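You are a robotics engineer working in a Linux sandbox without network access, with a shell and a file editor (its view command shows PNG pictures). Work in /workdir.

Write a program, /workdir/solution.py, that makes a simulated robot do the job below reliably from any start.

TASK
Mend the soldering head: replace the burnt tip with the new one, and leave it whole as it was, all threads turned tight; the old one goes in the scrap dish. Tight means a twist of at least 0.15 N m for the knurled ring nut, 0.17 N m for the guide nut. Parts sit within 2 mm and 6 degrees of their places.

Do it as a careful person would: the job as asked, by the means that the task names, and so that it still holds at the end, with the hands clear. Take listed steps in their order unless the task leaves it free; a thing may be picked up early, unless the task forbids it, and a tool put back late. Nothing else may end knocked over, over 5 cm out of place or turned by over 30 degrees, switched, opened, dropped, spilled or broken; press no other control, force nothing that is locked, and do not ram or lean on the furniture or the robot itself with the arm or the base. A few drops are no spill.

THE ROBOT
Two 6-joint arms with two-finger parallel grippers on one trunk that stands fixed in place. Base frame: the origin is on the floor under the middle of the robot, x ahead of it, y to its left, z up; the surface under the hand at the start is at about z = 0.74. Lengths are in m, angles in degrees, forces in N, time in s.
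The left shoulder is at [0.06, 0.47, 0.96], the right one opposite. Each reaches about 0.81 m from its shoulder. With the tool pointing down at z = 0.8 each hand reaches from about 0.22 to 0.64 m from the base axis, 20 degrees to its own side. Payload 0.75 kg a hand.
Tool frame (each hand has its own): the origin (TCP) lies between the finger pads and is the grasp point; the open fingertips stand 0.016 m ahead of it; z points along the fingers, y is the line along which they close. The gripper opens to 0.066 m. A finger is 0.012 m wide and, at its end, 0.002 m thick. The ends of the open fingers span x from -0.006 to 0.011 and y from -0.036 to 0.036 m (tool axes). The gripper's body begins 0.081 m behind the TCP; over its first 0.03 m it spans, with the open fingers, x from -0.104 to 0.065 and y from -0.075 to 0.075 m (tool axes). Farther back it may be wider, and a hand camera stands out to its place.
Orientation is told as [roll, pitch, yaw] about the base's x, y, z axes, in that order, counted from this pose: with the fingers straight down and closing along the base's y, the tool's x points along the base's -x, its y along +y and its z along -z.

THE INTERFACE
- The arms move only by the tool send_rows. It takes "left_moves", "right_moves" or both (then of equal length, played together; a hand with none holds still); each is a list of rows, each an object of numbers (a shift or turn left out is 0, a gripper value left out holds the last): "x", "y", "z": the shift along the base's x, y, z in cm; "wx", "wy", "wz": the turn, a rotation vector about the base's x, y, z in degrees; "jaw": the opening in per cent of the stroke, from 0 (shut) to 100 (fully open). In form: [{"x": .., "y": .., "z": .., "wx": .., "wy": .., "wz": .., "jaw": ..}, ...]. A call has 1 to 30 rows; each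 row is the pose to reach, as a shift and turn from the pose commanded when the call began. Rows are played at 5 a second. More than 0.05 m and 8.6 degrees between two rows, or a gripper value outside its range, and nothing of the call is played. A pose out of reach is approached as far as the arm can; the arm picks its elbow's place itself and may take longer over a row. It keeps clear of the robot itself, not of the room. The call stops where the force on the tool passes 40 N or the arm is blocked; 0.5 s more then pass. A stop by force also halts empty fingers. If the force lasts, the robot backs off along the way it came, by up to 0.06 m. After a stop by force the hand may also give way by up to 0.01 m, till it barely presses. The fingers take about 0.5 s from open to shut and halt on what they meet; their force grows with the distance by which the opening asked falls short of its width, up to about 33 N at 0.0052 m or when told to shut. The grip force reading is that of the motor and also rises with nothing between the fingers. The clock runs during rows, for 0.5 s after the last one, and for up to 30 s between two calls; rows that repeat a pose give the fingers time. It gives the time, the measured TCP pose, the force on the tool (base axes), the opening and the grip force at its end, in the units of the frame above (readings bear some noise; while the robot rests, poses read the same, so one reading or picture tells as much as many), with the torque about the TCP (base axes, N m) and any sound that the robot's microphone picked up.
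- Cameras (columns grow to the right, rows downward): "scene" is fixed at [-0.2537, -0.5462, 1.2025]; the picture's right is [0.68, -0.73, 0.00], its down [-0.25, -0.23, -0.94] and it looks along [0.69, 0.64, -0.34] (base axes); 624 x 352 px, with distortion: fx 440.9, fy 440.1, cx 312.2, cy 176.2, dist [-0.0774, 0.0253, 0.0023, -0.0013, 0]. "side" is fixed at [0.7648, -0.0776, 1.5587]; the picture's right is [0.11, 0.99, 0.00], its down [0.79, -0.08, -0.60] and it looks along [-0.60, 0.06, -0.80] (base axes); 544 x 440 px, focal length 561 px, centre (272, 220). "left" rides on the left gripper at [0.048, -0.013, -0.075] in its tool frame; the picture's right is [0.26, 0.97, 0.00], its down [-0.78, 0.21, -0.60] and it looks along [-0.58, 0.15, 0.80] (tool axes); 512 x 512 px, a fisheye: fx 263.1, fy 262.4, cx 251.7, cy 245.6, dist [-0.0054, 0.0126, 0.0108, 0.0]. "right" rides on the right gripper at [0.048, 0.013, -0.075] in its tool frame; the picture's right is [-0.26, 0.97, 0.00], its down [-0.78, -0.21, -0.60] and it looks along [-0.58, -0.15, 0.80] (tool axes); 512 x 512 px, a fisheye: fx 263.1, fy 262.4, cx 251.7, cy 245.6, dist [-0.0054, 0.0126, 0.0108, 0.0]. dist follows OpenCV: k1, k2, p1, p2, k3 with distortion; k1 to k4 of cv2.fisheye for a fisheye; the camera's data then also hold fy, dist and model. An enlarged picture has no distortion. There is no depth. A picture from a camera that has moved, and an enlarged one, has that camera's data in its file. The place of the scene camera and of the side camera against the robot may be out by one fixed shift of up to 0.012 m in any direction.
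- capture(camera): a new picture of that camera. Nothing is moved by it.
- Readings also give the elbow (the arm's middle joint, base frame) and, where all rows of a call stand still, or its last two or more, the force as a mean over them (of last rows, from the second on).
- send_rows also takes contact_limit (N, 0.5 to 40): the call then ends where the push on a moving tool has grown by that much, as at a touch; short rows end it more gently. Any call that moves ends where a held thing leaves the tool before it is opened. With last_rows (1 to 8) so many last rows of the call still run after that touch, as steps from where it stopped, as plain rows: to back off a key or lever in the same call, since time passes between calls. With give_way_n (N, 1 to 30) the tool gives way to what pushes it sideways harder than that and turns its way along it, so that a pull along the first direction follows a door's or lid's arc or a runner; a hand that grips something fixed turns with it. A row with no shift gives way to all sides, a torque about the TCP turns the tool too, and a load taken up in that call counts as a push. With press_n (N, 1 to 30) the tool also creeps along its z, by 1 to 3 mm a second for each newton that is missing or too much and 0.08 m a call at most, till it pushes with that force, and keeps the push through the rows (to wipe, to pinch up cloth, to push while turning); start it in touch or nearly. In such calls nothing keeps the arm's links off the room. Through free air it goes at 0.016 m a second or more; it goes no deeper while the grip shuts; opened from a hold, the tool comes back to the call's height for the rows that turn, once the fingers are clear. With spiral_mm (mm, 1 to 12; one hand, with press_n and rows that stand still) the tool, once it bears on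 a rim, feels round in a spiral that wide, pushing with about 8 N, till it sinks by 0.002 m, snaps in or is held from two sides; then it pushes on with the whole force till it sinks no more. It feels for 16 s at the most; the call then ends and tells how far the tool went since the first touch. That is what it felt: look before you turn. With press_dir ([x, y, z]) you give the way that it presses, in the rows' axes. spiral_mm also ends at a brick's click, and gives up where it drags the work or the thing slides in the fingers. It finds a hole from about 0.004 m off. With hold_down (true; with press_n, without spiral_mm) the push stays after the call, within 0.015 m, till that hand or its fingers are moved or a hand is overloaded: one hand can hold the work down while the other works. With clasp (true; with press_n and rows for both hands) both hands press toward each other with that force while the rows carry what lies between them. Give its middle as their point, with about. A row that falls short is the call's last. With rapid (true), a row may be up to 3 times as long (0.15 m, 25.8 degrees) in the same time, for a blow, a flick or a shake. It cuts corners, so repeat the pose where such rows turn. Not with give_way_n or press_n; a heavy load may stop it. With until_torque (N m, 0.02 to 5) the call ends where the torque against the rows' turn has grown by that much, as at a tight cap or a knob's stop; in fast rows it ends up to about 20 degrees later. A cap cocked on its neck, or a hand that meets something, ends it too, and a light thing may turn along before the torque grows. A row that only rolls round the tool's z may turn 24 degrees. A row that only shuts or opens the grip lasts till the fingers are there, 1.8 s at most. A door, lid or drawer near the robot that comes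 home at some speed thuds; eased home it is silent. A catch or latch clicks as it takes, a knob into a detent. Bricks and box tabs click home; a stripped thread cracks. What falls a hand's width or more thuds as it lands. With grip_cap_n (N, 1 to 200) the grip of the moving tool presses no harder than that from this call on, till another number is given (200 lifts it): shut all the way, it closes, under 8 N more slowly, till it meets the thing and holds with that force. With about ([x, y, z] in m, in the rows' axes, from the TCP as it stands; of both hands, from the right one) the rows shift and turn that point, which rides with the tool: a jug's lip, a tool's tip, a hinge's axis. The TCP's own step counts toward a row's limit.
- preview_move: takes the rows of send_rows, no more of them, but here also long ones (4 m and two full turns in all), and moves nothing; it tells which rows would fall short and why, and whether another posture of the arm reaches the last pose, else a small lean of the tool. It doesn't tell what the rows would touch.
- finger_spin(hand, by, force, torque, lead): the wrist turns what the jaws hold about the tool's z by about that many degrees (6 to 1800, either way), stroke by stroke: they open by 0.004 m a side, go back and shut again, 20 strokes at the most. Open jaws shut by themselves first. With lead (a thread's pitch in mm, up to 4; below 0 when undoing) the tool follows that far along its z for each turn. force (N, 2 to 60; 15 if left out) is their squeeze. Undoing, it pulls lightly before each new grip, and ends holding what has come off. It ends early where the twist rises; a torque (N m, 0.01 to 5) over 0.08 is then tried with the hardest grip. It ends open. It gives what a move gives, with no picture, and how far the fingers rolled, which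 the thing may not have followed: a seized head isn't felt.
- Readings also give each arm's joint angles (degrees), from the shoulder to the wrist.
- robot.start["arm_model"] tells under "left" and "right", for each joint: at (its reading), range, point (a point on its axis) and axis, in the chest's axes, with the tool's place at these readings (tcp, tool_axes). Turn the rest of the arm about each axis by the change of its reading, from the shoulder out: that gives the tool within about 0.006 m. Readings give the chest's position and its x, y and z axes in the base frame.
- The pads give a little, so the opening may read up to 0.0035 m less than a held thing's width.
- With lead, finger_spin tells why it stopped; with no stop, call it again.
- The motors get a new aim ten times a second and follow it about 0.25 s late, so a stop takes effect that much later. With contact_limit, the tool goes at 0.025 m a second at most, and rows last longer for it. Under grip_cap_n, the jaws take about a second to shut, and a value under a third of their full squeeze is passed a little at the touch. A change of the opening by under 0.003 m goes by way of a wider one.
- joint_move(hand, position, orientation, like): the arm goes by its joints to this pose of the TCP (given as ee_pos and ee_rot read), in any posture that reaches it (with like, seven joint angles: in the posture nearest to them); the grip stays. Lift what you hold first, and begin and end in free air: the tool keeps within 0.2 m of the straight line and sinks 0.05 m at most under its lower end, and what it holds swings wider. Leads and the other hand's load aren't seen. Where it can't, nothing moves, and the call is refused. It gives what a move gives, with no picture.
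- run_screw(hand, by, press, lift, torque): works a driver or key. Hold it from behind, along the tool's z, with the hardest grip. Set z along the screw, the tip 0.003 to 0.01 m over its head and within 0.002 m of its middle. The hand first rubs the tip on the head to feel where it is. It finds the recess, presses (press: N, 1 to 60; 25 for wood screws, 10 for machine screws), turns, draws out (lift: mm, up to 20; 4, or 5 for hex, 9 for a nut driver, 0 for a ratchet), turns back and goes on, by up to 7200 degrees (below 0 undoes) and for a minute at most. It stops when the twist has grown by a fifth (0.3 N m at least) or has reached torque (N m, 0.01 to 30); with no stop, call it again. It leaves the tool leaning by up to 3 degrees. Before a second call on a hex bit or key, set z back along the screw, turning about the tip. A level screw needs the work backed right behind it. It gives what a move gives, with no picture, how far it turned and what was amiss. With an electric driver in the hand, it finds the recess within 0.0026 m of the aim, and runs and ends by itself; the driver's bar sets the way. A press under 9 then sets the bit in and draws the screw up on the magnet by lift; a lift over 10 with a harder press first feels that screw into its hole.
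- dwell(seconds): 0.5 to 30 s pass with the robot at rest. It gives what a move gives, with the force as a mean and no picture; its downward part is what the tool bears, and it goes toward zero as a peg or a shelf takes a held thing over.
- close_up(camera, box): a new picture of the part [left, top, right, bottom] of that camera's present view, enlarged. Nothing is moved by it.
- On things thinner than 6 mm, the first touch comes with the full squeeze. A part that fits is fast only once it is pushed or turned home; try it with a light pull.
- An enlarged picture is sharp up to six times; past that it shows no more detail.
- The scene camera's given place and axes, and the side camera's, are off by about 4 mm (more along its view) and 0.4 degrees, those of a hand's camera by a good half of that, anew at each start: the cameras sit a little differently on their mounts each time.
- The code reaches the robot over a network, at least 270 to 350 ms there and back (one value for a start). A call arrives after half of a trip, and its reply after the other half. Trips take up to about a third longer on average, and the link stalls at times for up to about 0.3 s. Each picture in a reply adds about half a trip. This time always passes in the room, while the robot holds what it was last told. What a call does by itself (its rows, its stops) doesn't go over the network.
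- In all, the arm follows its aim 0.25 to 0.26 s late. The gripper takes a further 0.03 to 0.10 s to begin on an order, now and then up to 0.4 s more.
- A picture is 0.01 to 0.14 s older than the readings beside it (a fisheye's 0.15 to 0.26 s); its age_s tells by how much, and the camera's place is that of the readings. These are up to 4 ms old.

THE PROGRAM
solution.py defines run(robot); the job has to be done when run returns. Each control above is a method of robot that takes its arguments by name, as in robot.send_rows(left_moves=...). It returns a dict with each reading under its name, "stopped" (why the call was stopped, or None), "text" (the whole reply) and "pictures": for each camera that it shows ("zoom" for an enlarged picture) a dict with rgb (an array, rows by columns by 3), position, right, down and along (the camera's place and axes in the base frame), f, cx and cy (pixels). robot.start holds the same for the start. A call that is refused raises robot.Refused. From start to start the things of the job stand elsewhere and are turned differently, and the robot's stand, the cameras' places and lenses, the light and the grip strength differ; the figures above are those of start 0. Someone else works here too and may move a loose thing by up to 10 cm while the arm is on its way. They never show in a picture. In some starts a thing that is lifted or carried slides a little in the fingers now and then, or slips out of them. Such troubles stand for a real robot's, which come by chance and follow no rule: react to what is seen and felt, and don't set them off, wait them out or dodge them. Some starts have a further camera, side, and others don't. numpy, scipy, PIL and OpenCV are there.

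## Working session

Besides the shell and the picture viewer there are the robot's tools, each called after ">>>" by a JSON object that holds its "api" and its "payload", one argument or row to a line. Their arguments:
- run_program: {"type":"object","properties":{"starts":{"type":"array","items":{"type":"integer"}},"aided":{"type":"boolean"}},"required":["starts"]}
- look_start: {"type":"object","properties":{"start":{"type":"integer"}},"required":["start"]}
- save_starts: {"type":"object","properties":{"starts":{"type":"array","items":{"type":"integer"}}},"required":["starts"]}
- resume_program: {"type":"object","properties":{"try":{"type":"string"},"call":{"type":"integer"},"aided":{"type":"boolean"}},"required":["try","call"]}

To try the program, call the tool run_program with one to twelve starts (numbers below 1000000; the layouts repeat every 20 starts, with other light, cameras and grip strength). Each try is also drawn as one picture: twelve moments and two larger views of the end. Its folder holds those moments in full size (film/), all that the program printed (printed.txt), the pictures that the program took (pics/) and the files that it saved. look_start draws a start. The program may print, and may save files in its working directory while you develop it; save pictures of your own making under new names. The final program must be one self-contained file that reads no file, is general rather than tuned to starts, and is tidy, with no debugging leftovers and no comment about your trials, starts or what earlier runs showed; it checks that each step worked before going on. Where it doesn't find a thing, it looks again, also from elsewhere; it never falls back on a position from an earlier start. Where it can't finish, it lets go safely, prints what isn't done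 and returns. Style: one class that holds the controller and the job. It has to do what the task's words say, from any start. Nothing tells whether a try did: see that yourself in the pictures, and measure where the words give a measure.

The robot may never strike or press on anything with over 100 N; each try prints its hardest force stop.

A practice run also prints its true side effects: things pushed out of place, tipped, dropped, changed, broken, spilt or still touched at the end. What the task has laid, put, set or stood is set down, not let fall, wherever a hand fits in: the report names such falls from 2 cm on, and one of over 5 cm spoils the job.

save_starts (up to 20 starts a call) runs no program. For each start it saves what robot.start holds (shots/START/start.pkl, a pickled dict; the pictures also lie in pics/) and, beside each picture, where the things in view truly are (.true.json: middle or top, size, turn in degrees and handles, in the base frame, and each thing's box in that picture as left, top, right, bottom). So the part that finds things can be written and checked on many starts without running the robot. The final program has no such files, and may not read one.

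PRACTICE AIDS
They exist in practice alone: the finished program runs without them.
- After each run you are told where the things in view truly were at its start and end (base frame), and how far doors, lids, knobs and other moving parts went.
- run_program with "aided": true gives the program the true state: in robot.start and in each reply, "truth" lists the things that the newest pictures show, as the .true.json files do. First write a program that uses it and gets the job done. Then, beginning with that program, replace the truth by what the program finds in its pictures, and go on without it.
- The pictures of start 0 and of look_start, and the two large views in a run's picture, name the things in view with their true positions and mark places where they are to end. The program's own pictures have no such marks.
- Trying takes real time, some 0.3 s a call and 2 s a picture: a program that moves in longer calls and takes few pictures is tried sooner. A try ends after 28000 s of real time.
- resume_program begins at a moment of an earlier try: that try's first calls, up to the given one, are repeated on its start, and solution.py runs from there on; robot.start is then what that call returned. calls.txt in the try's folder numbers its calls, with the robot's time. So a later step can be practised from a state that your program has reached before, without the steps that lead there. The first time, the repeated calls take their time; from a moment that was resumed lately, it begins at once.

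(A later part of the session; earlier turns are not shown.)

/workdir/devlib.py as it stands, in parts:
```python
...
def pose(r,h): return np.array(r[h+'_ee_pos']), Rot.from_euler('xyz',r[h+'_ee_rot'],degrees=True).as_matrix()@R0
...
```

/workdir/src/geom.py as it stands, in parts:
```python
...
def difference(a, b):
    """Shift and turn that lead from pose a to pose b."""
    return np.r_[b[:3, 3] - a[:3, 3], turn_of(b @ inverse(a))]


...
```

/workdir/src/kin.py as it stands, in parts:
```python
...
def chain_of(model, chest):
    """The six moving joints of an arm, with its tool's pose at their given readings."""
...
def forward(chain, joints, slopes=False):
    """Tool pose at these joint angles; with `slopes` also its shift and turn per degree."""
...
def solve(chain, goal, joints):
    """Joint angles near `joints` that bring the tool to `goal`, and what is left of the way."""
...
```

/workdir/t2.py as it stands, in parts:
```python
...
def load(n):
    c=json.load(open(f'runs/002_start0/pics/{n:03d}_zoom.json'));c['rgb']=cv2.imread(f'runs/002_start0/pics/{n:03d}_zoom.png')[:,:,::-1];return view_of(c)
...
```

```bash
cd /workdir; cat > t4.py <<'EOF'
from kitmodel import *
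exec(open('src/kin.py').read())
import pickle
from devlib import pose as rp
from scipy.optimize import least_squares
np.set_printoptions(linewidth=200,suppress=True,precision=2)
for run in('006_start0','006_start2','006_start24'):
    log,am,O=pickle.load(open(f'runs/{run}/log.pkl','rb'))
    for H in('left','right'):
        ch=chain_of(am[H],np.array([0,0,960.]));qp=None;D=[]
        for h,p,R,r,n in log:
            if h!=H:continue
            qr=np.array(r[h+'_joint angles'])[ch.moving];pm,Rm=rp(r,h)
            q,_=solve(ch,pose(pm*1000,Rm),qr)
            T,J=forward(ch,q,True)
            tau=np.degrees(J[:3]).T@np.array(r[h+'_contact_force'])/1000+J[3:].T@np.array(r[h+'_wrist_torque'])
            if qp is not None:D.append((q-qp,q,T,J,pose(p*1000,R),tau))
            qp=q
        dq=np.array([d[0] for d in D]);tau=np.array([d[5] for d in D])
        def lag(x):
            out=[]
            for _,q,T,J,C,_ in D:
                C=C@pose(turn=x[3:6]);C[:3,3]+=x[:3];out.append(np.linalg.solve(J,difference(T,C)))
            return np.array(out)
        def res(x):
            w=(abs(dq)>0.3)*np.array([1,1,1,.5,1,.5])
            return np.r_[((lag(x)-np.sign(dq)*x[6:12]-x[12:18])*w).ravel(),x[12:18]*1.0,x[:3]*.01]
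        x=least_squares(res,np.zeros(18),loss='soft_l1',f_scale=0.1).x;L=lag(x)
        print(run,H,'off',x[:6],'d',x[6:12],'bias',x[12:],'rms',[round(float(np.std((L-np.sign(dq)*x[6:12]-x[12:18])[abs(dq[:,j])>.3,j])),2) for j in range(6)])
        A=np.c_[L,np.ones(len(L))];K=np.linalg.lstsq(np.c_[tau,np.ones(len(L))],L,rcond=None)[0]
        print('   lag from tau res',(np.c_[tau,np.ones(len(L))]@K-L).std(0), 'diag',[round(float(np.polyfit(L[:,j],tau[:,j],1)[0]),2) for j in range(6)])
        if run=='006_start0' and H=='left':
            for a,b,c in zip(dq,L,tau):print('     ',a,b,c)
EOF
OMP_NUM_THREADS=1 python3 t4.py
```

```text
006_start0 left off [-0.13 -0.47  7.94  1.03 -0.76  0.19] d [0.14 0.73 0.49 0.21 0.24 0.16] bias [ 0.16 -0.95 -0.41 -0.14 -0.07  0.  ] rms [0.1, 0.26, 0.3, 0.15, 0.22, 0.22]
   lag from tau res [0.15 0.24 0.24 0.19 0.21 0.25] diag [-0.42, 0.36, -3.23, -0.15, 2.8, 0.02]
      [-0.07  0.55 -0.5   0.03  0.09 -0.07] [-0.29 -0.23 -1.21 -0.21  0.35 -0.49] [0.23 0.89 2.42 0.18 1.72 0.02]
      [-1.04  0.14 -0.97  0.65  0.94 -1.97] [ 0.   -0.41 -1.23  0.13  0.51 -0.45] [0.17 0.58 2.2  0.01 1.65 0.01]
      [ 0.79 -0.1   1.54 -0.57 -1.5   1.71] [ 0.29 -1.81  0.23 -0.49 -0.59  0.28] [ 0.27 -0.33 -1.92  0.18 -1.51 -0.02]
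      [ 2.1  -0.01 -0.9  -5.41  0.36 -1.08] [ 0.34 -1.87 -0.52 -0.4  -0.14  0.01] [ 0.4   1.04 -0.12  0.27 -0.66  0.01]
      [-1.41  0.04 -0.69  3.86  1.35  1.45] [ 0.03 -0.62 -0.35  0.08 -0.25  0.27] [ 0.12  1.1   2.41 -0.03  1.6  -0.01]
      [-1.59  0.13  1.37 -0.48 -3.65 -0.4 ] [ 0.07 -2.35  0.22 -0.3  -0.35 -0.21] [-0.15 -0.73 -3.01 -0.05 -2.3   0.04]
      [ 1.05 -0.12  0.16  2.01  1.46  0.49] [ 0.28 -1.54 -0.17  0.07 -0.05  0.15] [-0.27 -0.46 -0.9  -0.19 -0.66 -0.  ]
      [ 0.06  1.9  -5.53 -0.21  5.32 -1.24] [ 0.35 -0.26 -1.1  -0.43  0.24 -0.18] [0.09 1.24 2.55 0.1  1.75 0.02]
      [ 0.01 -1.24  7.06 -0.73 -4.85 -0.73] [ 0.28 -2.34  0.15 -0.28 -0.24 -0.29] [-0.05 -0.58 -2.49  0.04 -1.86  0.01]
      [ 0.19 -2.42  1.96 -0.04 -3.81  2.43] [ 0.26 -2.19  0.07 -0.   -0.37  0.35] [-0.   -0.29 -2.49 -0.09 -1.99 -0.01]
      [-0.78  1.15 -3.06  1.45  3.72 -1.3 ] [ 0.15 -0.16 -1.19 -0.13  0.44  0.1 ] [0.12 0.5  2.06 0.02 1.56 0.03]
      [ 0.42 -0.08 -0.39 -0.76  0.67 -0.04] [ 0.35 -0.68 -0.67 -0.36  0.01  0.08] [-0.27 -0.05  0.12 -0.05  0.2  -0.02]
      [ 0.11  0.05  1.24 -0.1  -1.84  1.42] [ 0.01 -1.98  0.29  0.13 -0.64 -0.17] [ 0.02 -0.21 -2.1   0.   -1.72  0.02]
      [-0.25  2.83 -6.54  0.54  4.9   0.62] [-0.03 -0.07 -1.3  -0.08  0.32  0.14] [ 0.27  0.88  2.06  0.04  1.44 -0.01]
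      [-0.39 -4.12  7.76  1.97 -7.25 -1.71] [-0.06 -2.21  0.26  0.03 -0.6  -0.45] [ 0.51 -0.66 -2.73  0.14 -2.02 -0.02]
      [ 0.93  0.94 -1.91 -2.26  3.55  1.25] [ 0.12 -0.29 -0.95 -0.42  0.35 -0.05] [-0.24  0.84  2.12 -0.07  1.4   0.  ]
      [ 0.04  1.56 -3.03 -1.1   2.49 89.37] [ 0.13 -0.41 -0.69 -0.19  0.09  0.24] [-0.23  0.82  2.18 -0.03  1.51 -0.01]
      [ -0.06  -0.     1.32   0.36  -1.5  -44.84] [ 0.07 -1.25 -0.57 -0.2   0.09 -0.04] [ 0.07 -0.27 -1.88 -0.03 -1.52  0.02]
      [ -0.53  -0.18   0.36   1.49  -0.13 -90.51] [-0.09 -1.12 -0.86  0.09  0.17 -0.28] [ 0.4   0.12 -0.48  0.14 -0.42  0.02]
      [ -0.08   0.22  -1.48   0.15   1.64 -44.97] [-0.15 -0.51 -0.79  0.31  0.01 -0.45] [ 0.05  0.93  2.42 -0.06  1.67 -0.01]
      [ -0.09   0.56  -1.18  -0.27   1.45 -44.98] [ 0.07 -0.25 -1.04  0.23  0.05 -0.31] [-0.67  0.8   2.18 -0.21  1.56 -0.01]
      [ 0.01  0.19  0.65  0.31 -1.38 44.5 ] [-0.08 -1.28 -0.23  0.28 -0.07  0.02] [ 0.03 -0.92 -1.9   0.01 -1.24 -0.04]
      [ 0.24 -0.51  2.12 -0.9  -2.17 90.25] [ 0.17 -1.92 -0.38 -0.09  0.01  0.29] [-0.32 -0.29 -2.18 -0.06 -1.79 -0.  ]
      [-12.05 -23.55  37.8    0.24 -14.68 -11.75] [ 0.11 -1.44 -0.23 -0.06 -0.16 -0.16] [ 0.32  0.16 -1.87  0.08 -1.25 -0.01]
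      [ -0.07   4.76  17.14   0.12 -23.31  -0.26] [ 0.1  -0.07 -0.19 -0.11 -0.16 -0.12] [-0.4  -1.06 -1.01 -0.21 -0.12 -0.01]
      [ 0.34  1.31 -0.41 -0.5   0.3   0.27] [ 0.32 -0.29 -0.67 -0.67  0.03  0.45] [-0.3   0.4   1.75 -0.03  0.82  0.06]
      [-0.15 -0.02  0.03  0.55  0.14 -0.71] [-0.07 -1.55 -0.03 -0.16 -0.16 -0.08] [ 0.11  0.03 -1.91 -0.09 -1.18 -0.08]
      [-0.1  -1.42  2.01 -0.24 -1.94  1.06] [ 0.31 -1.71  0.12 -0.44 -0.53  0.28] [ 0.04  0.15 -1.84  0.1  -1.12  0.03]
      [-0.16  4.28 -4.93 -2.17  0.81 -0.31] [-0.04 -0.25 -0.95 -0.41  0.24  0.08] [0.2  0.28 1.66 0.18 0.85 0.03]
      [ 0.4  -2.95  3.06  0.66 -0.44  0.36] [ 0.16 -1.53 -0.06  0.36 -0.12 -0.25] [ 0.09  0.05 -1.96 -0.06 -1.17 -0.03]
      [-1.38 -0.06  1.18  6.39 -0.05 -5.03] [ 0.01 -0.52  0.13  0.11 -0.14 -0.27] [-0.04 -0.82 -1.01 -0.06 -0.43 -0.07]
      [ 0.69  0.24 -2.05 -4.57  2.2   1.93] [ 0.51  0.03 -1.07 -0.48  0.33  0.22] [0.05 0.42 1.72 0.08 0.84 0.04]
      [ 0.01  0.34  0.7   0.6  -3.62  4.37] [-0.07 -0.46  0.24  0.13 -0.73  0.02] [ 0.29 -0.65 -0.84  0.06 -0.16 -0.03]
      [ 0.71 -0.   -0.16 -0.95  3.01 -1.82] [ 0.53 -1.13 -0.72 -0.52  0.15  0.59] [-0.19  0.84  0.73 -0.07  0.01 -0.  ]
      [ 0.04 -0.03 -1.06 -2.8   4.02  0.96] [ 0.25 -1.25 -0.67 -0.27  0.1   0.12] [-0.11  0.85  0.55  0.04 -0.11  0.03]
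      [ 0.82 -1.47  3.35 -0.56 -6.97  4.  ] [ 0.3  -1.45  0.14 -0.29 -0.52  0.4 ] [ 0.02 -0.16 -2.19  0.01 -1.17  0.  ]
      [ 0.77  0.93 -4.2   1.91  6.79 -1.74] [ 0.24 -0.03 -0.9   0.09  0.17 -0.09] [-0.07  0.12  1.62 -0.11  0.9  -0.06]
      [-14.17 -19.49  -6.77   1.74  24.96 -15.53] [ 0.05 -1.35 -0.88  0.01  0.27 -0.04] [-0.02  1.03  0.66 -0.05 -0.26 -0.  ]
006_start0 right off [-1.19 -0.09  3.21 -0.98 -0.13 -0.14] d [0.17 0.73 0.49 0.15 0.28 0.16] bias [ 0.2  -0.65 -0.32 -0.   -0.06  0.01] rms [0.12, 0.39, 0.18, 0.64, 0.28, 0.61]
   lag from tau res [0.18 0.18 0.16 0.43 0.23 0.42] diag [-0.4, -0.53, -2.71, -0.02, 0.57, 0.02]
006_start2 left off [ 1.33 -1.16  7.06  0.77 -1.04  0.02] d [0.16 0.68 0.4  0.17 0.26 0.25] bias [ 0.   -0.84 -0.38  0.06 -0.27  0.  ] rms [0.14, 0.21, 0.31, 0.19, 0.29, 0.21]
   lag from tau res [0.2  0.2  0.26 0.22 0.25 0.29] diag [-0.11, 0.03, -2.34, -0.11, 1.4, -0.03]
006_start2 right off [-1.03 -1.69 -2.54 -1.18  0.66  0.29] d [0.19 0.75 0.39 0.28 0.27 0.37] bias [-0.03 -0.24 -0.18  0.25 -0.    0.  ] rms [0.12, 0.28, 0.24, 0.46, 0.25, 0.53]
   lag from tau res [0.15 0.23 0.15 0.44 0.26 0.49] diag [-0.78, -0.56, -2.51, -0.04, 0.96, 0.04]
006_start24 left off [-1.49 -1.86  8.38  0.99 -0.66  0.3 ] d [0.18 0.77 0.49 0.14 0.21 0.23] bias [ 0.3  -1.11 -0.45  0.03  0.06 -0.  ] rms [0.12, 0.2, 0.37, 0.13, 0.29, 0.18]
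   lag from tau res [0.16 0.28 0.32 0.16 0.25 0.26] diag [-0.35, 0.35, -2.81, -0.04, 1.69, -0.01]
006_start24 right off [-0.66  0.45  7.39 -0.93 -0.65 -0.06] d [0.13 0.8  0.54 0.27 0.3  0.23] bias [ 0.06 -1.06 -0.4   0.03 -0.08  0.  ] rms [0.1, 0.16, 0.25, 0.57, 0.31, 0.58]
   lag from tau res [0.14 0.15 0.26 0.46 0.31 0.47] diag [-0.04, -0.4, -2.15, -0.02, 1.02, 0.01]
```

```bash
cd /workdir && ls -la . src runs && wc -l src/*.py *.py
```

```text
.:
total 147564
drwxr-xr-x  9 agent agent      4096 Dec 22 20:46 .
drwxr-xr-x 22 root  root       4096 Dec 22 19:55 ..
drwxr-xr-x  2 agent agent      4096 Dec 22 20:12 __pycache__
-rw-r--r--  1 agent agent      3308 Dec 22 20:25 bundle.py
-rw-r--r--  1 agent agent      2403 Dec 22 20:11 devlib.py
-rw-r--r--  1 agent agent 151010279 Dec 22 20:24 fingG.pkl
-rw-r--r--  1 agent agent      3390 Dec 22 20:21 kitmodel.py
-rw-r--r--  1 agent agent       765 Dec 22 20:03 mont.py
-rw-r--r--  1 agent agent      5151 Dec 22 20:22 par004.pkl
drwxr-xr-x  2 agent agent      4096 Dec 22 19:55 pics
-rw-r--r--  1 agent agent      3064 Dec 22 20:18 poses004.pkl
drwxr-xr-x 11 agent agent      4096 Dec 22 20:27 runs
drwxr-xr-x 22 agent agent      4096 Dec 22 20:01 shots
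-rw-r--r--  1 agent agent      1476 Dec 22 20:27 solution.py
drwxr-xr-x  2 agent agent      4096 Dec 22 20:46 src
drwxr-xr-x  3 agent agent      4096 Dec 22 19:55 start0
-rw-r--r--  1 agent agent       909 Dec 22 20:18 t1.py
-rw-r--r--  1 agent agent      1082 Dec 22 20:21 t2.py
-rw-r--r--  1 agent agent      1106 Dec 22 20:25 t3.py
-rw-r--r--  1 agent agent      1862 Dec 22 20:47 t4.py
-rw-r--r--  1 agent agent      2198 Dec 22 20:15 tri.py
drwxr-xr-x  2 agent agent      4096 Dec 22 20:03 v

runs:
total 44
drwxr-xr-x 11 agent agent 4096 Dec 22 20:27 .
drwxr-xr-x  9 agent agent 4096 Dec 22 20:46 ..
drwxr-xr-x  4 agent agent 4096 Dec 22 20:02 002_start0
drwxr-xr-x  4 agent agent 4096 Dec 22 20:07 003_start0
drwxr-xr-x  4 agent agent 4096 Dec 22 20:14 004_start8
drwxr-xr-x  4 agent agent 4096 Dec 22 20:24 005_start17
drwxr-xr-x  4 agent agent 4096 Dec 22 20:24 005_start4
drwxr-xr-x  4 agent agent 4096 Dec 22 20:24 005_start7
drwxr-xr-x  4 agent agent 4096 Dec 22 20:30 006_start0
drwxr-xr-x  4 agent agent 4096 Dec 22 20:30 006_start2
drwxr-xr-x  4 agent agent 4096 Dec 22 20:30 006_start24

src:
total 32
drwxr-xr-x 2 agent agent 4096 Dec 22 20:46 .
drwxr-xr-x 9 agent agent 4096 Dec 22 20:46 ..
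-rw-r--r-- 1 agent agent 6866 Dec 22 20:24 geom.py
-rw-r--r-- 1 agent agent 1829 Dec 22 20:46 kin.py
-rw-r--r-- 1 agent agent 8499 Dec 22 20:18 vision.py
  169 src/geom.py
   41 src/kin.py
  164 src/vision.py
   56 bundle.py
   42 devlib.py
   50 kitmodel.py
   14 mont.py
   28 solution.py
   21 t1.py
   18 t2.py
   19 t3.py
   33 t4.py
   28 tri.py
  683 total
```

```bash
cd /workdir && cat src/geom.py src/vision.py src/kin.py
```

```text
import math
from types import SimpleNamespace as Record

import cv2
import numpy as np
from scipy.spatial.transform import Rotation

# Lengths are in mm, angles in degrees unless named otherwise; a pose is a 4 x 4 matrix.
EX, EY, EZ = np.eye(3)


# ---------------------------------------------------------------- poses

def unit(v):
    return v / np.maximum(np.linalg.norm(v, axis=-1, keepdims=True), 1e-12)


def pose(place=(0, 0, 0), turn=(0, 0, 0)):
    """Pose from a position and a rotation vector (or matrix)."""
    m = np.eye(4)
    turn = np.array(turn, float)
    m[:3, :3] = turn if turn.ndim == 2 else cv2.Rodrigues(np.radians(turn))[0]
    m[:3, 3] = place
    return m


def inverse(m):
    return pose(-m[:3, :3].T @ m[:3, 3], m[:3, :3].T)


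def apply(m, points):
    return np.asarray(points, float) @ m[:3, :3].T + m[:3, 3]


def turn_of(m):
    return Rotation.from_matrix(m[:3, :3]).as_rotvec(degrees=True)


def about(point, turn, shift=(0, 0, 0)):
    """Turn about a point, then shift."""
    m = pose(turn=turn)
    m[:3, 3] = np.add(point, shift) - m[:3, :3] @ np.asarray(point, float)
    return m


def difference(a, b):
    """Shift and turn that lead from pose a to pose b."""
    return np.r_[b[:3, 3] - a[:3, 3], turn_of(b @ inverse(a))]


def swing(a, b):
    """Shortest turn that takes direction a to direction b."""
    axis = np.cross(unit(a), unit(b))
    return unit(axis) * math.degrees(math.atan2(np.linalg.norm(axis), unit(a) @ unit(b)))


def lean_of(m):
    """Angle between the z axis of a pose and the vertical line."""
    return math.degrees(math.acos(min(1.0, abs(m[2, 2]))))


def wrap(angle):
    return (angle + 180.0) % 360.0 - 180.0


# ---------------------------------------------------------------- solids and their outlines

def box(x, y, z, bevel=0.0, top=None, creases=True):
    """Block with the given spans; `top` gives other x and y spans for its upper face."""
    spans = np.array([(x, y), top or (x, y)], float) + [bevel, -bevel]
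    heights = (z[0] + bevel, z[1] - bevel)
    corners = np.array([[[(spans[k, 0, i], spans[k, 1, j], heights[k]) for k in (0, 1)]
                         for j in (0, 1)] for i in (0, 1)])
    faces = np.array([np.take(corners, side, axis).reshape(4, 3) for axis in range(3) for side in (0, 1)])
    normals = unit(np.cross(faces[:, 3] - faces[:, 0], faces[:, 2] - faces[:, 1]))
    normals *= np.sign(((faces[:, 0] - corners.mean((0, 1, 2))) * normals).sum(1))[:, None]
    edges, between = [], []
    for axis in range(3):
        first, second = (k for k in range(3) if k != axis)
        for a in (0, 1):
            for b in (0, 1):
                edges.append(np.moveaxis(corners, axis, 2)[a, b])
                between.append((2 * first + a, 2 * second + b))
    return Record(kind="box", frame=np.eye(4), normals=normals, levels=(faces[:, 0] * normals).sum(1),
                  edges=np.array(edges), between=np.array(between), bevel=bevel,
                  creases=creases and not bevel)


def lathe(profile, rims=(), at=(0, 0, 0), axis=EZ):
    """Turned solid: profile and rims are (radius, height) pairs; rims are its visible circles."""
    return Record(kind="lathe", frame=pose(at, swing(EZ, np.array(axis, float))),
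                  profile=np.array(profile, float).reshape(-1, 2), rims=rims)


def rod(a, b, radius):
    span = np.subtract(b, a)
    return lathe([(radius, 0), (radius, np.linalg.norm(span))], at=a, axis=span)


def box_lines(solid, eye):
    """Edges of a block that face the eye; of a rounded one only its contour."""
    facing = (solid.normals @ eye > solid.levels)[solid.between].sum(1)
    shown = (facing == 1) | ((facing == 2) & solid.creases)
    edges = solid.edges[shown]
    out = unit(np.cross(edges[:, 1] - edges[:, 0], eye - edges[:, 0]))
    out *= np.sign((out * solid.normals[solid.between[shown]].sum(1)).sum(1))[:, None]
    return list(edges + solid.bevel * out[:, None])


def lathe_lines(solid, eye):
    """Contour lines and rim circles of a turned solid."""
    lines = []
    reach, bearing = math.hypot(eye[0], eye[1]), math.atan2(eye[1], eye[0])
    for (r0, z0), (r1, z1) in zip(solid.profile, solid.profile[1:]):
        if z1 - z0 < 0.7:
            continue
        cosine = (r0 + (r1 - r0) * (eye[2] - z0) / (z1 - z0)) / max(reach, 1e-6)
        if abs(cosine) < 1:
            for side in (-1, 1):
                angle = bearing + side * math.acos(cosine)
                c, s = math.cos(angle), math.sin(angle)
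                lines.append([[r0 * c, r0 * s, z0], [r1 * c, r1 * s, z1]])
    for radius, z in solid.rims:
        angle = np.linspace(0, 2 * np.pi, 49 if radius > 4 else 25)
        radius = radius * 3 / (2 + math.cos(angle[1] / 2))
        ring = np.c_[radius * np.cos(angle), radius * np.sin(angle), np.full(len(angle), z)]
        lines.extend(np.stack([ring[:-1], ring[1:]], axis=1))
    return lines


def lines_of(solids, eye):
    """Line pieces (n x 2 x 3) that the solids show to the eye, and the solid of each."""
    lines, owner = [], []
    for index, solid in enumerate(solids):
        seen_from = apply(inverse(solid.frame), eye)
        own = (box_lines if solid.kind == "box" else lathe_lines)(solid, seen_from)
        if own:
            lines.append(apply(solid.frame, own))
            owner += [index] * len(own)
    return np.concatenate(lines), np.array(owner)


def hidden(points, eye, solids, inset=0.12):
    """Which points have a solid between themselves and the eye."""
    blocked = np.zeros(len(points), bool)
    for solid in solids:
        back = inverse(solid.frame)
        start = apply(back, points)
        ray = apply(back, eye) - start
        ray[np.abs(ray) < 1e-9] = 1e-9
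        if solid.kind == "box":
            rate = ray @ solid.normals.T + 1e-9
            t = (solid.levels + 0.55 * solid.bevel - inset - start @ solid.normals.T) / rate
            blocked |= np.where(rate < 0, t, 0).max(1).clip(0) < np.where(rate > 0, t, 1).min(1)
            continue
        for (r0, z0), (r1, z1) in zip(solid.profile, solid.profile[1:]):
            if z1 - z0 <= 2 * inset:
                continue
            t0, t1 = (z0 + inset - start[:, 2]) / ray[:, 2], (z1 - inset - start[:, 2]) / ray[:, 2]
            enter, leave = np.maximum(np.minimum(t0, t1), 0), np.minimum(np.maximum(t0, t1), 1)
            slope = (r1 - r0) / (z1 - z0)
            radius, growth = r0 - inset + slope * (start[:, 2] - z0), slope * ray[:, 2]
            a = (ray[:, :2] ** 2).sum(1) - growth ** 2
            b = (ray[:, :2] * start[:, :2]).sum(1) - radius * growth
            c = (start[:, :2] ** 2).sum(1) - radius ** 2
            nearest = np.clip(-b / np.where(np.abs(a) < 1e-9, 1e-9, a), enter, leave)
            for t in (enter, nearest, leave):
                blocked |= (enter < leave) & (a * t * t + 2 * b * t + c < 0)
    return blocked


# ---------------------------------------------------------------- pictures

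def view_of(picture):
    """A picture with its lens; points are given to it in the camera's own axes."""
    rgb = np.asarray(picture["rgb"], np.float32)
    axes = np.array([picture["right"], picture["down"], picture["along"]], float).T
    told = pose(np.array(picture["position"]) * 1000, Rotation.from_matrix(axes).as_matrix())
    return Record(rgb=rgb, smooth=cv2.GaussianBlur(rgb, (0, 0), 0.7), told=told, mask=None,
                  size=np.array(rgb.shape[1::-1]), model=picture.get("model"), dist=picture.get("dist"),
                  focal=np.array([picture["f"], picture.get("fy", picture["f"])]),
                  centre=np.array([picture["cx"], picture["cy"]]) - PIXEL_MIDDLE)


PIXEL_MIDDLE = 0.5


def project(view, points):
    """Pixels of points in camera axes; what lies behind the lens goes far outside."""
    points = np.asarray(points, float)
    flat, depth = points[..., :2], points[..., 2:]
    k = view.dist
    if view.model == "fisheye":
        radius = np.maximum(np.linalg.norm(flat, axis=-1, keepdims=True), 1e-9)
        angle = np.arctan2(radius, depth)
        a2 = angle * angle
        plane = flat / radius * angle * (1 + a2 * (k[0] + a2 * (k[1] + a2 * (k[2] + a2 * k[3]))))
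    else:
        plane = flat / np.maximum(depth, 1e-3)
        if view.model == "radial":
            u, v = plane[..., :1], plane[..., 1:]
            r2 = np.minimum(u * u + v * v, 1.5)
            plane = plane * (1 + r2 * (k[0] + r2 * (k[1] + r2 * k[4]))) + np.concatenate(
                [2 * k[2] * u * v + k[3] * (r2 + 2 * u * u), k[2] * (r2 + 2 * v * v) + 2 * k[3] * u * v], -1)
    return np.clip(plane * view.focal + view.centre, -1e4, 1e4)


def in_picture(view, pixels, margin=3):
    """Which pixels lie in the usable part of a picture."""
    good = ((pixels > margin) & (pixels < view.size - 1 - margin)).all(-1)
    if view.model == "fisheye":
        good &= np.linalg.norm(pixels - view.centre, axis=-1) < 1.02 * view.focal[0]
    if view.mask is not None:
        at = np.clip(pixels, 0, view.size - 1).astype(int)
        good &= view.mask[at[..., 1], at[..., 0]] == 0
    return good


def outline(view, place, solids, others=(), spacing=4.0):
    """Visible edge points of solids whose frame has the pose `place` in camera axes.

    `others` are (pose, solids) pairs of things that may stand in front of them.
    """
    eye = inverse(place)[:3, 3]
    lines, owner = lines_of(solids, eye)
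    span = lines[:, 1] - lines[:, 0]
    near = unit(lines - eye)
    seen = np.linalg.norm(near[:, 1] - near[:, 0], axis=1) * view.focal[0] / spacing
    marks = np.r_[0, np.cumsum(np.minimum(seen, 300))]
    steps = np.arange(0.5, marks[-1])
    line = np.searchsorted(marks, steps) - 1
    share = (steps - marks[line]) / (marks[line + 1] - marks[line])
    points = lines[line, 0] + span[line] * share[:, None]
    pixels = project(view, apply(place, points))
    keep = np.flatnonzero(in_picture(view, pixels))
    keep = keep[~hidden(points[keep], eye, solids)]
    for other_place, other in others:
        into = inverse(other_place)
        keep = keep[~hidden(apply(into @ place, points[keep]), into[:3, 3], other)]
    points, pixels, line = points[keep], pixels[keep], line[keep]
    along = unit(project(view, apply(place, points + 0.1 * unit(span[line]))) - pixels)
    return Record(points=points, pixels=pixels, normals=along[:, ::-1] * [1, -1],
                  owner=owner[line], line=line, share=share[keep])


def find_edges(view, edge, reach, count=4):
    """For each outline point, the offsets and strengths of the best picture edges across it."""
    offsets = np.arange(-reach - 1.0, reach + 1.01, 0.5)
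    across = edge.pixels[:, None] + offsets[None, :, None] * edge.normals[:, None]
    along = (edge.normals[:, ::-1] * [1, -1])[:, None]
    colours = sum(cv2.remap(view.smooth, (across + side * along).astype(np.float32), None, cv2.INTER_CUBIC,
                            borderMode=cv2.BORDER_REPLICATE) for side in (-1.3, 0, 1.3)) / 3
    slope = np.linalg.norm(colours[:, 2:] - colours[:, :-2], axis=2) / math.sqrt(3)
    before, middle, after = slope[:, :-2], slope[:, 1:-1], slope[:, 2:]
    peaks = np.where((middle >= before) & (middle > after) & in_picture(view, across[:, 2:-2], 1), middle, 0)
    fine = offsets[2:-2] + 0.25 * (after - before) / np.maximum(2 * middle - before - after, 1e-3)
    best = np.argsort(-peaks, axis=1)[:, :count]
    return np.take_along_axis(fine, best, 1), np.take_along_axis(peaks, best, 1)


def match(misses, strengths, blur):
    """Expected miss and trust of each outline point, given the picture edges near it."""
    vote = np.minimum(np.maximum(strengths - 1.5, 0), 14) * np.exp(-0.5 * (misses / blur) ** 2)
    total = vote.sum(1)
    return (vote * misses).sum(1) / np.maximum(total, 1e-9), total / (total + 3.0)


def fit_pose(sights, place, solids, spread, blurs=(4, 2.5, 1.5, 1.0, 0.7), pivot=(0, 0, 0), prior=None):
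    """Pose at which the solids' outline lies on the edges of the pictures.

    `sights` are (view, camera pose, others) in the frame of `place`. `spread` holds how far
    the shifts and the turns about `pivot`, in the solids' own axes, may be off from `prior`.
    """
    prior = place if prior is None else prior
    stiffness = np.diag(1 / np.square(np.array(spread, float)))
    nudges = [about(pivot, step[3:], step[:3]) for step in np.eye(6) * 0.01]
    information, agreed, total = stiffness, 0, 0
    for blur in blurs:
        tracks = []
        for view, camera, others in sights:
            back = inverse(camera)
            edge = outline(view, back @ place, solids, [(back @ p, s) for p, s in others], max(4.0, 1.5 * blur))
            if len(edge.points):
                tracks.append((view, back, edge, *find_edges(view, edge, math.ceil(2.5 * blur))))
        if not tracks:
            return Record(place=place, agreement=0.0, points=0, sigma=np.array(spread, float))
        for _ in range(4):
            off = inverse(prior) @ place
            information = stiffness.copy()
            pull = -stiffness @ np.r_[apply(off, pivot) - pivot, turn_of(off)]
            agreed = total = 0
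            for view, back, edge, offsets, strengths in tracks:
                moved = [((project(view, apply(back @ place @ nudge, edge.points)) - edge.pixels)
                          * edge.normals).sum(1) for nudge in [np.eye(4)] + nudges]
                slopes = (np.array(moved[1:]) - moved[0]).T / 0.01
                miss, trust = match(offsets - moved[0][:, None], strengths, blur)
                weighted = slopes.T * trust / (4 * blur ** 2)
                information += weighted @ slopes
                pull += weighted @ miss
                agreed += (trust * (np.abs(miss) < 1.2 * blur)).sum()
                total += len(miss)
            step = np.linalg.solve(information, pull)
            place = place @ about(pivot, step[3:], step[:3])
    return Record(place=place, agreement=agreed / total, points=total,
                  sigma=np.sqrt(np.diag(np.linalg.inv(information))))


def edge_maps(view, blur):
    """For eight directions, how much edge of that direction lies near each pixel."""
    dx = cv2.Sobel(view.smooth, cv2.CV_32F, 1, 0) / 8
    dy = cv2.Sobel(view.smooth, cv2.CV_32F, 0, 1) / 8
    xx, yy, xy = (dx * dx).mean(2), (dy * dy).mean(2), (dx * dy).mean(2)
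    strength = np.clip((np.sqrt(xx + yy) - 2.0) / 5.0, 0, 1)
    doubled = np.arctan2(2 * xy, xx - yy)
    maps = []
    for k in range(8):
        fit = np.cos(doubled - k * np.pi / 4)
        maps.append(cv2.GaussianBlur(strength * (np.maximum(fit, 0) ** 3 - 0.21), (0, 0), blur))
    return np.array(maps)


def edge_scores(view, maps, places, points, tangents):
    """How well edge points agree with the picture for each of many poses in camera axes."""
    scores = []
    for chunk in np.array_split(places, 1 + len(places) * len(points) // 200000):
        turns = chunk[:, :3, :3].transpose(0, 2, 1)
        spots = points @ turns + chunk[:, None, :3, 3]
        pixels = project(view, spots)
        along = project(view, spots + tangents @ turns) - pixels
        direction = np.rint(np.arctan2(-along[..., 0], along[..., 1]) * 8 / np.pi).astype(int) % 8
        at = np.rint(np.clip(pixels, 0, view.size - 1)).astype(int)
        scores.append((maps[direction, at[..., 1], at[..., 0]] * in_picture(view, pixels)).sum(1))
    return np.concatenate(scores)


# ---------------------------------------------------------------- arm geometry

def chain_of(model, chest):
    """The six moving joints of an arm, with its tool's pose at their given readings."""
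    moving = [k for k, axis in enumerate(model["axis"]) if np.any(axis)]
    take = lambda name: np.array(model[name], float)[moving]
    axes = Rotation.from_matrix(np.array(model["tool_axes"]).T).as_matrix()
    return Record(moving=moving, at=take("at"), range=take("range"), axes=unit(take("axis")),
                  points=take("point") * 1000 + chest, tool=pose(np.array(model["tcp"]) * 1000 + chest, axes))


def forward(chain, joints, slopes=False):
    """Tool pose at these joint angles; with `slopes` also its shift and turn per degree."""
    m, columns = np.eye(4), []
    for point, axis, angle in zip(chain.points, chain.axes, joints - chain.at):
        columns.append((apply(m, point), m[:3, :3] @ axis))
        m = m @ about(point, axis * angle)
    m = m @ chain.tool
    if not slopes:
        return m
    points, axes = np.array(columns).transpose(1, 0, 2)
    return m, np.c_[np.radians(np.cross(axes, m[:3, 3] - points)), axes].T


def solve(chain, goal, joints):
    """Joint angles near `joints` that bring the tool to `goal`, and what is left of the way."""
    weights = np.array([1, 1, 1, 3, 3, 3.0])
    for _ in range(40):
        tool, slopes = forward(chain, joints, True)
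        miss, slopes = difference(tool, goal) * weights, slopes * weights[:, None]
        if np.linalg.norm(miss) < 0.005:
            break
        step = np.linalg.solve(slopes.T @ slopes + 0.01 * np.eye(6), slopes.T @ miss)
        joints = joints + step * min(1.0, 15 / max(np.abs(step).max(), 1e-9))
        joints[2] = max(joints[2], STRAIGHT_ELBOW)
    return joints, np.linalg.norm(miss)


STRAIGHT_ELBOW = 14.0
```

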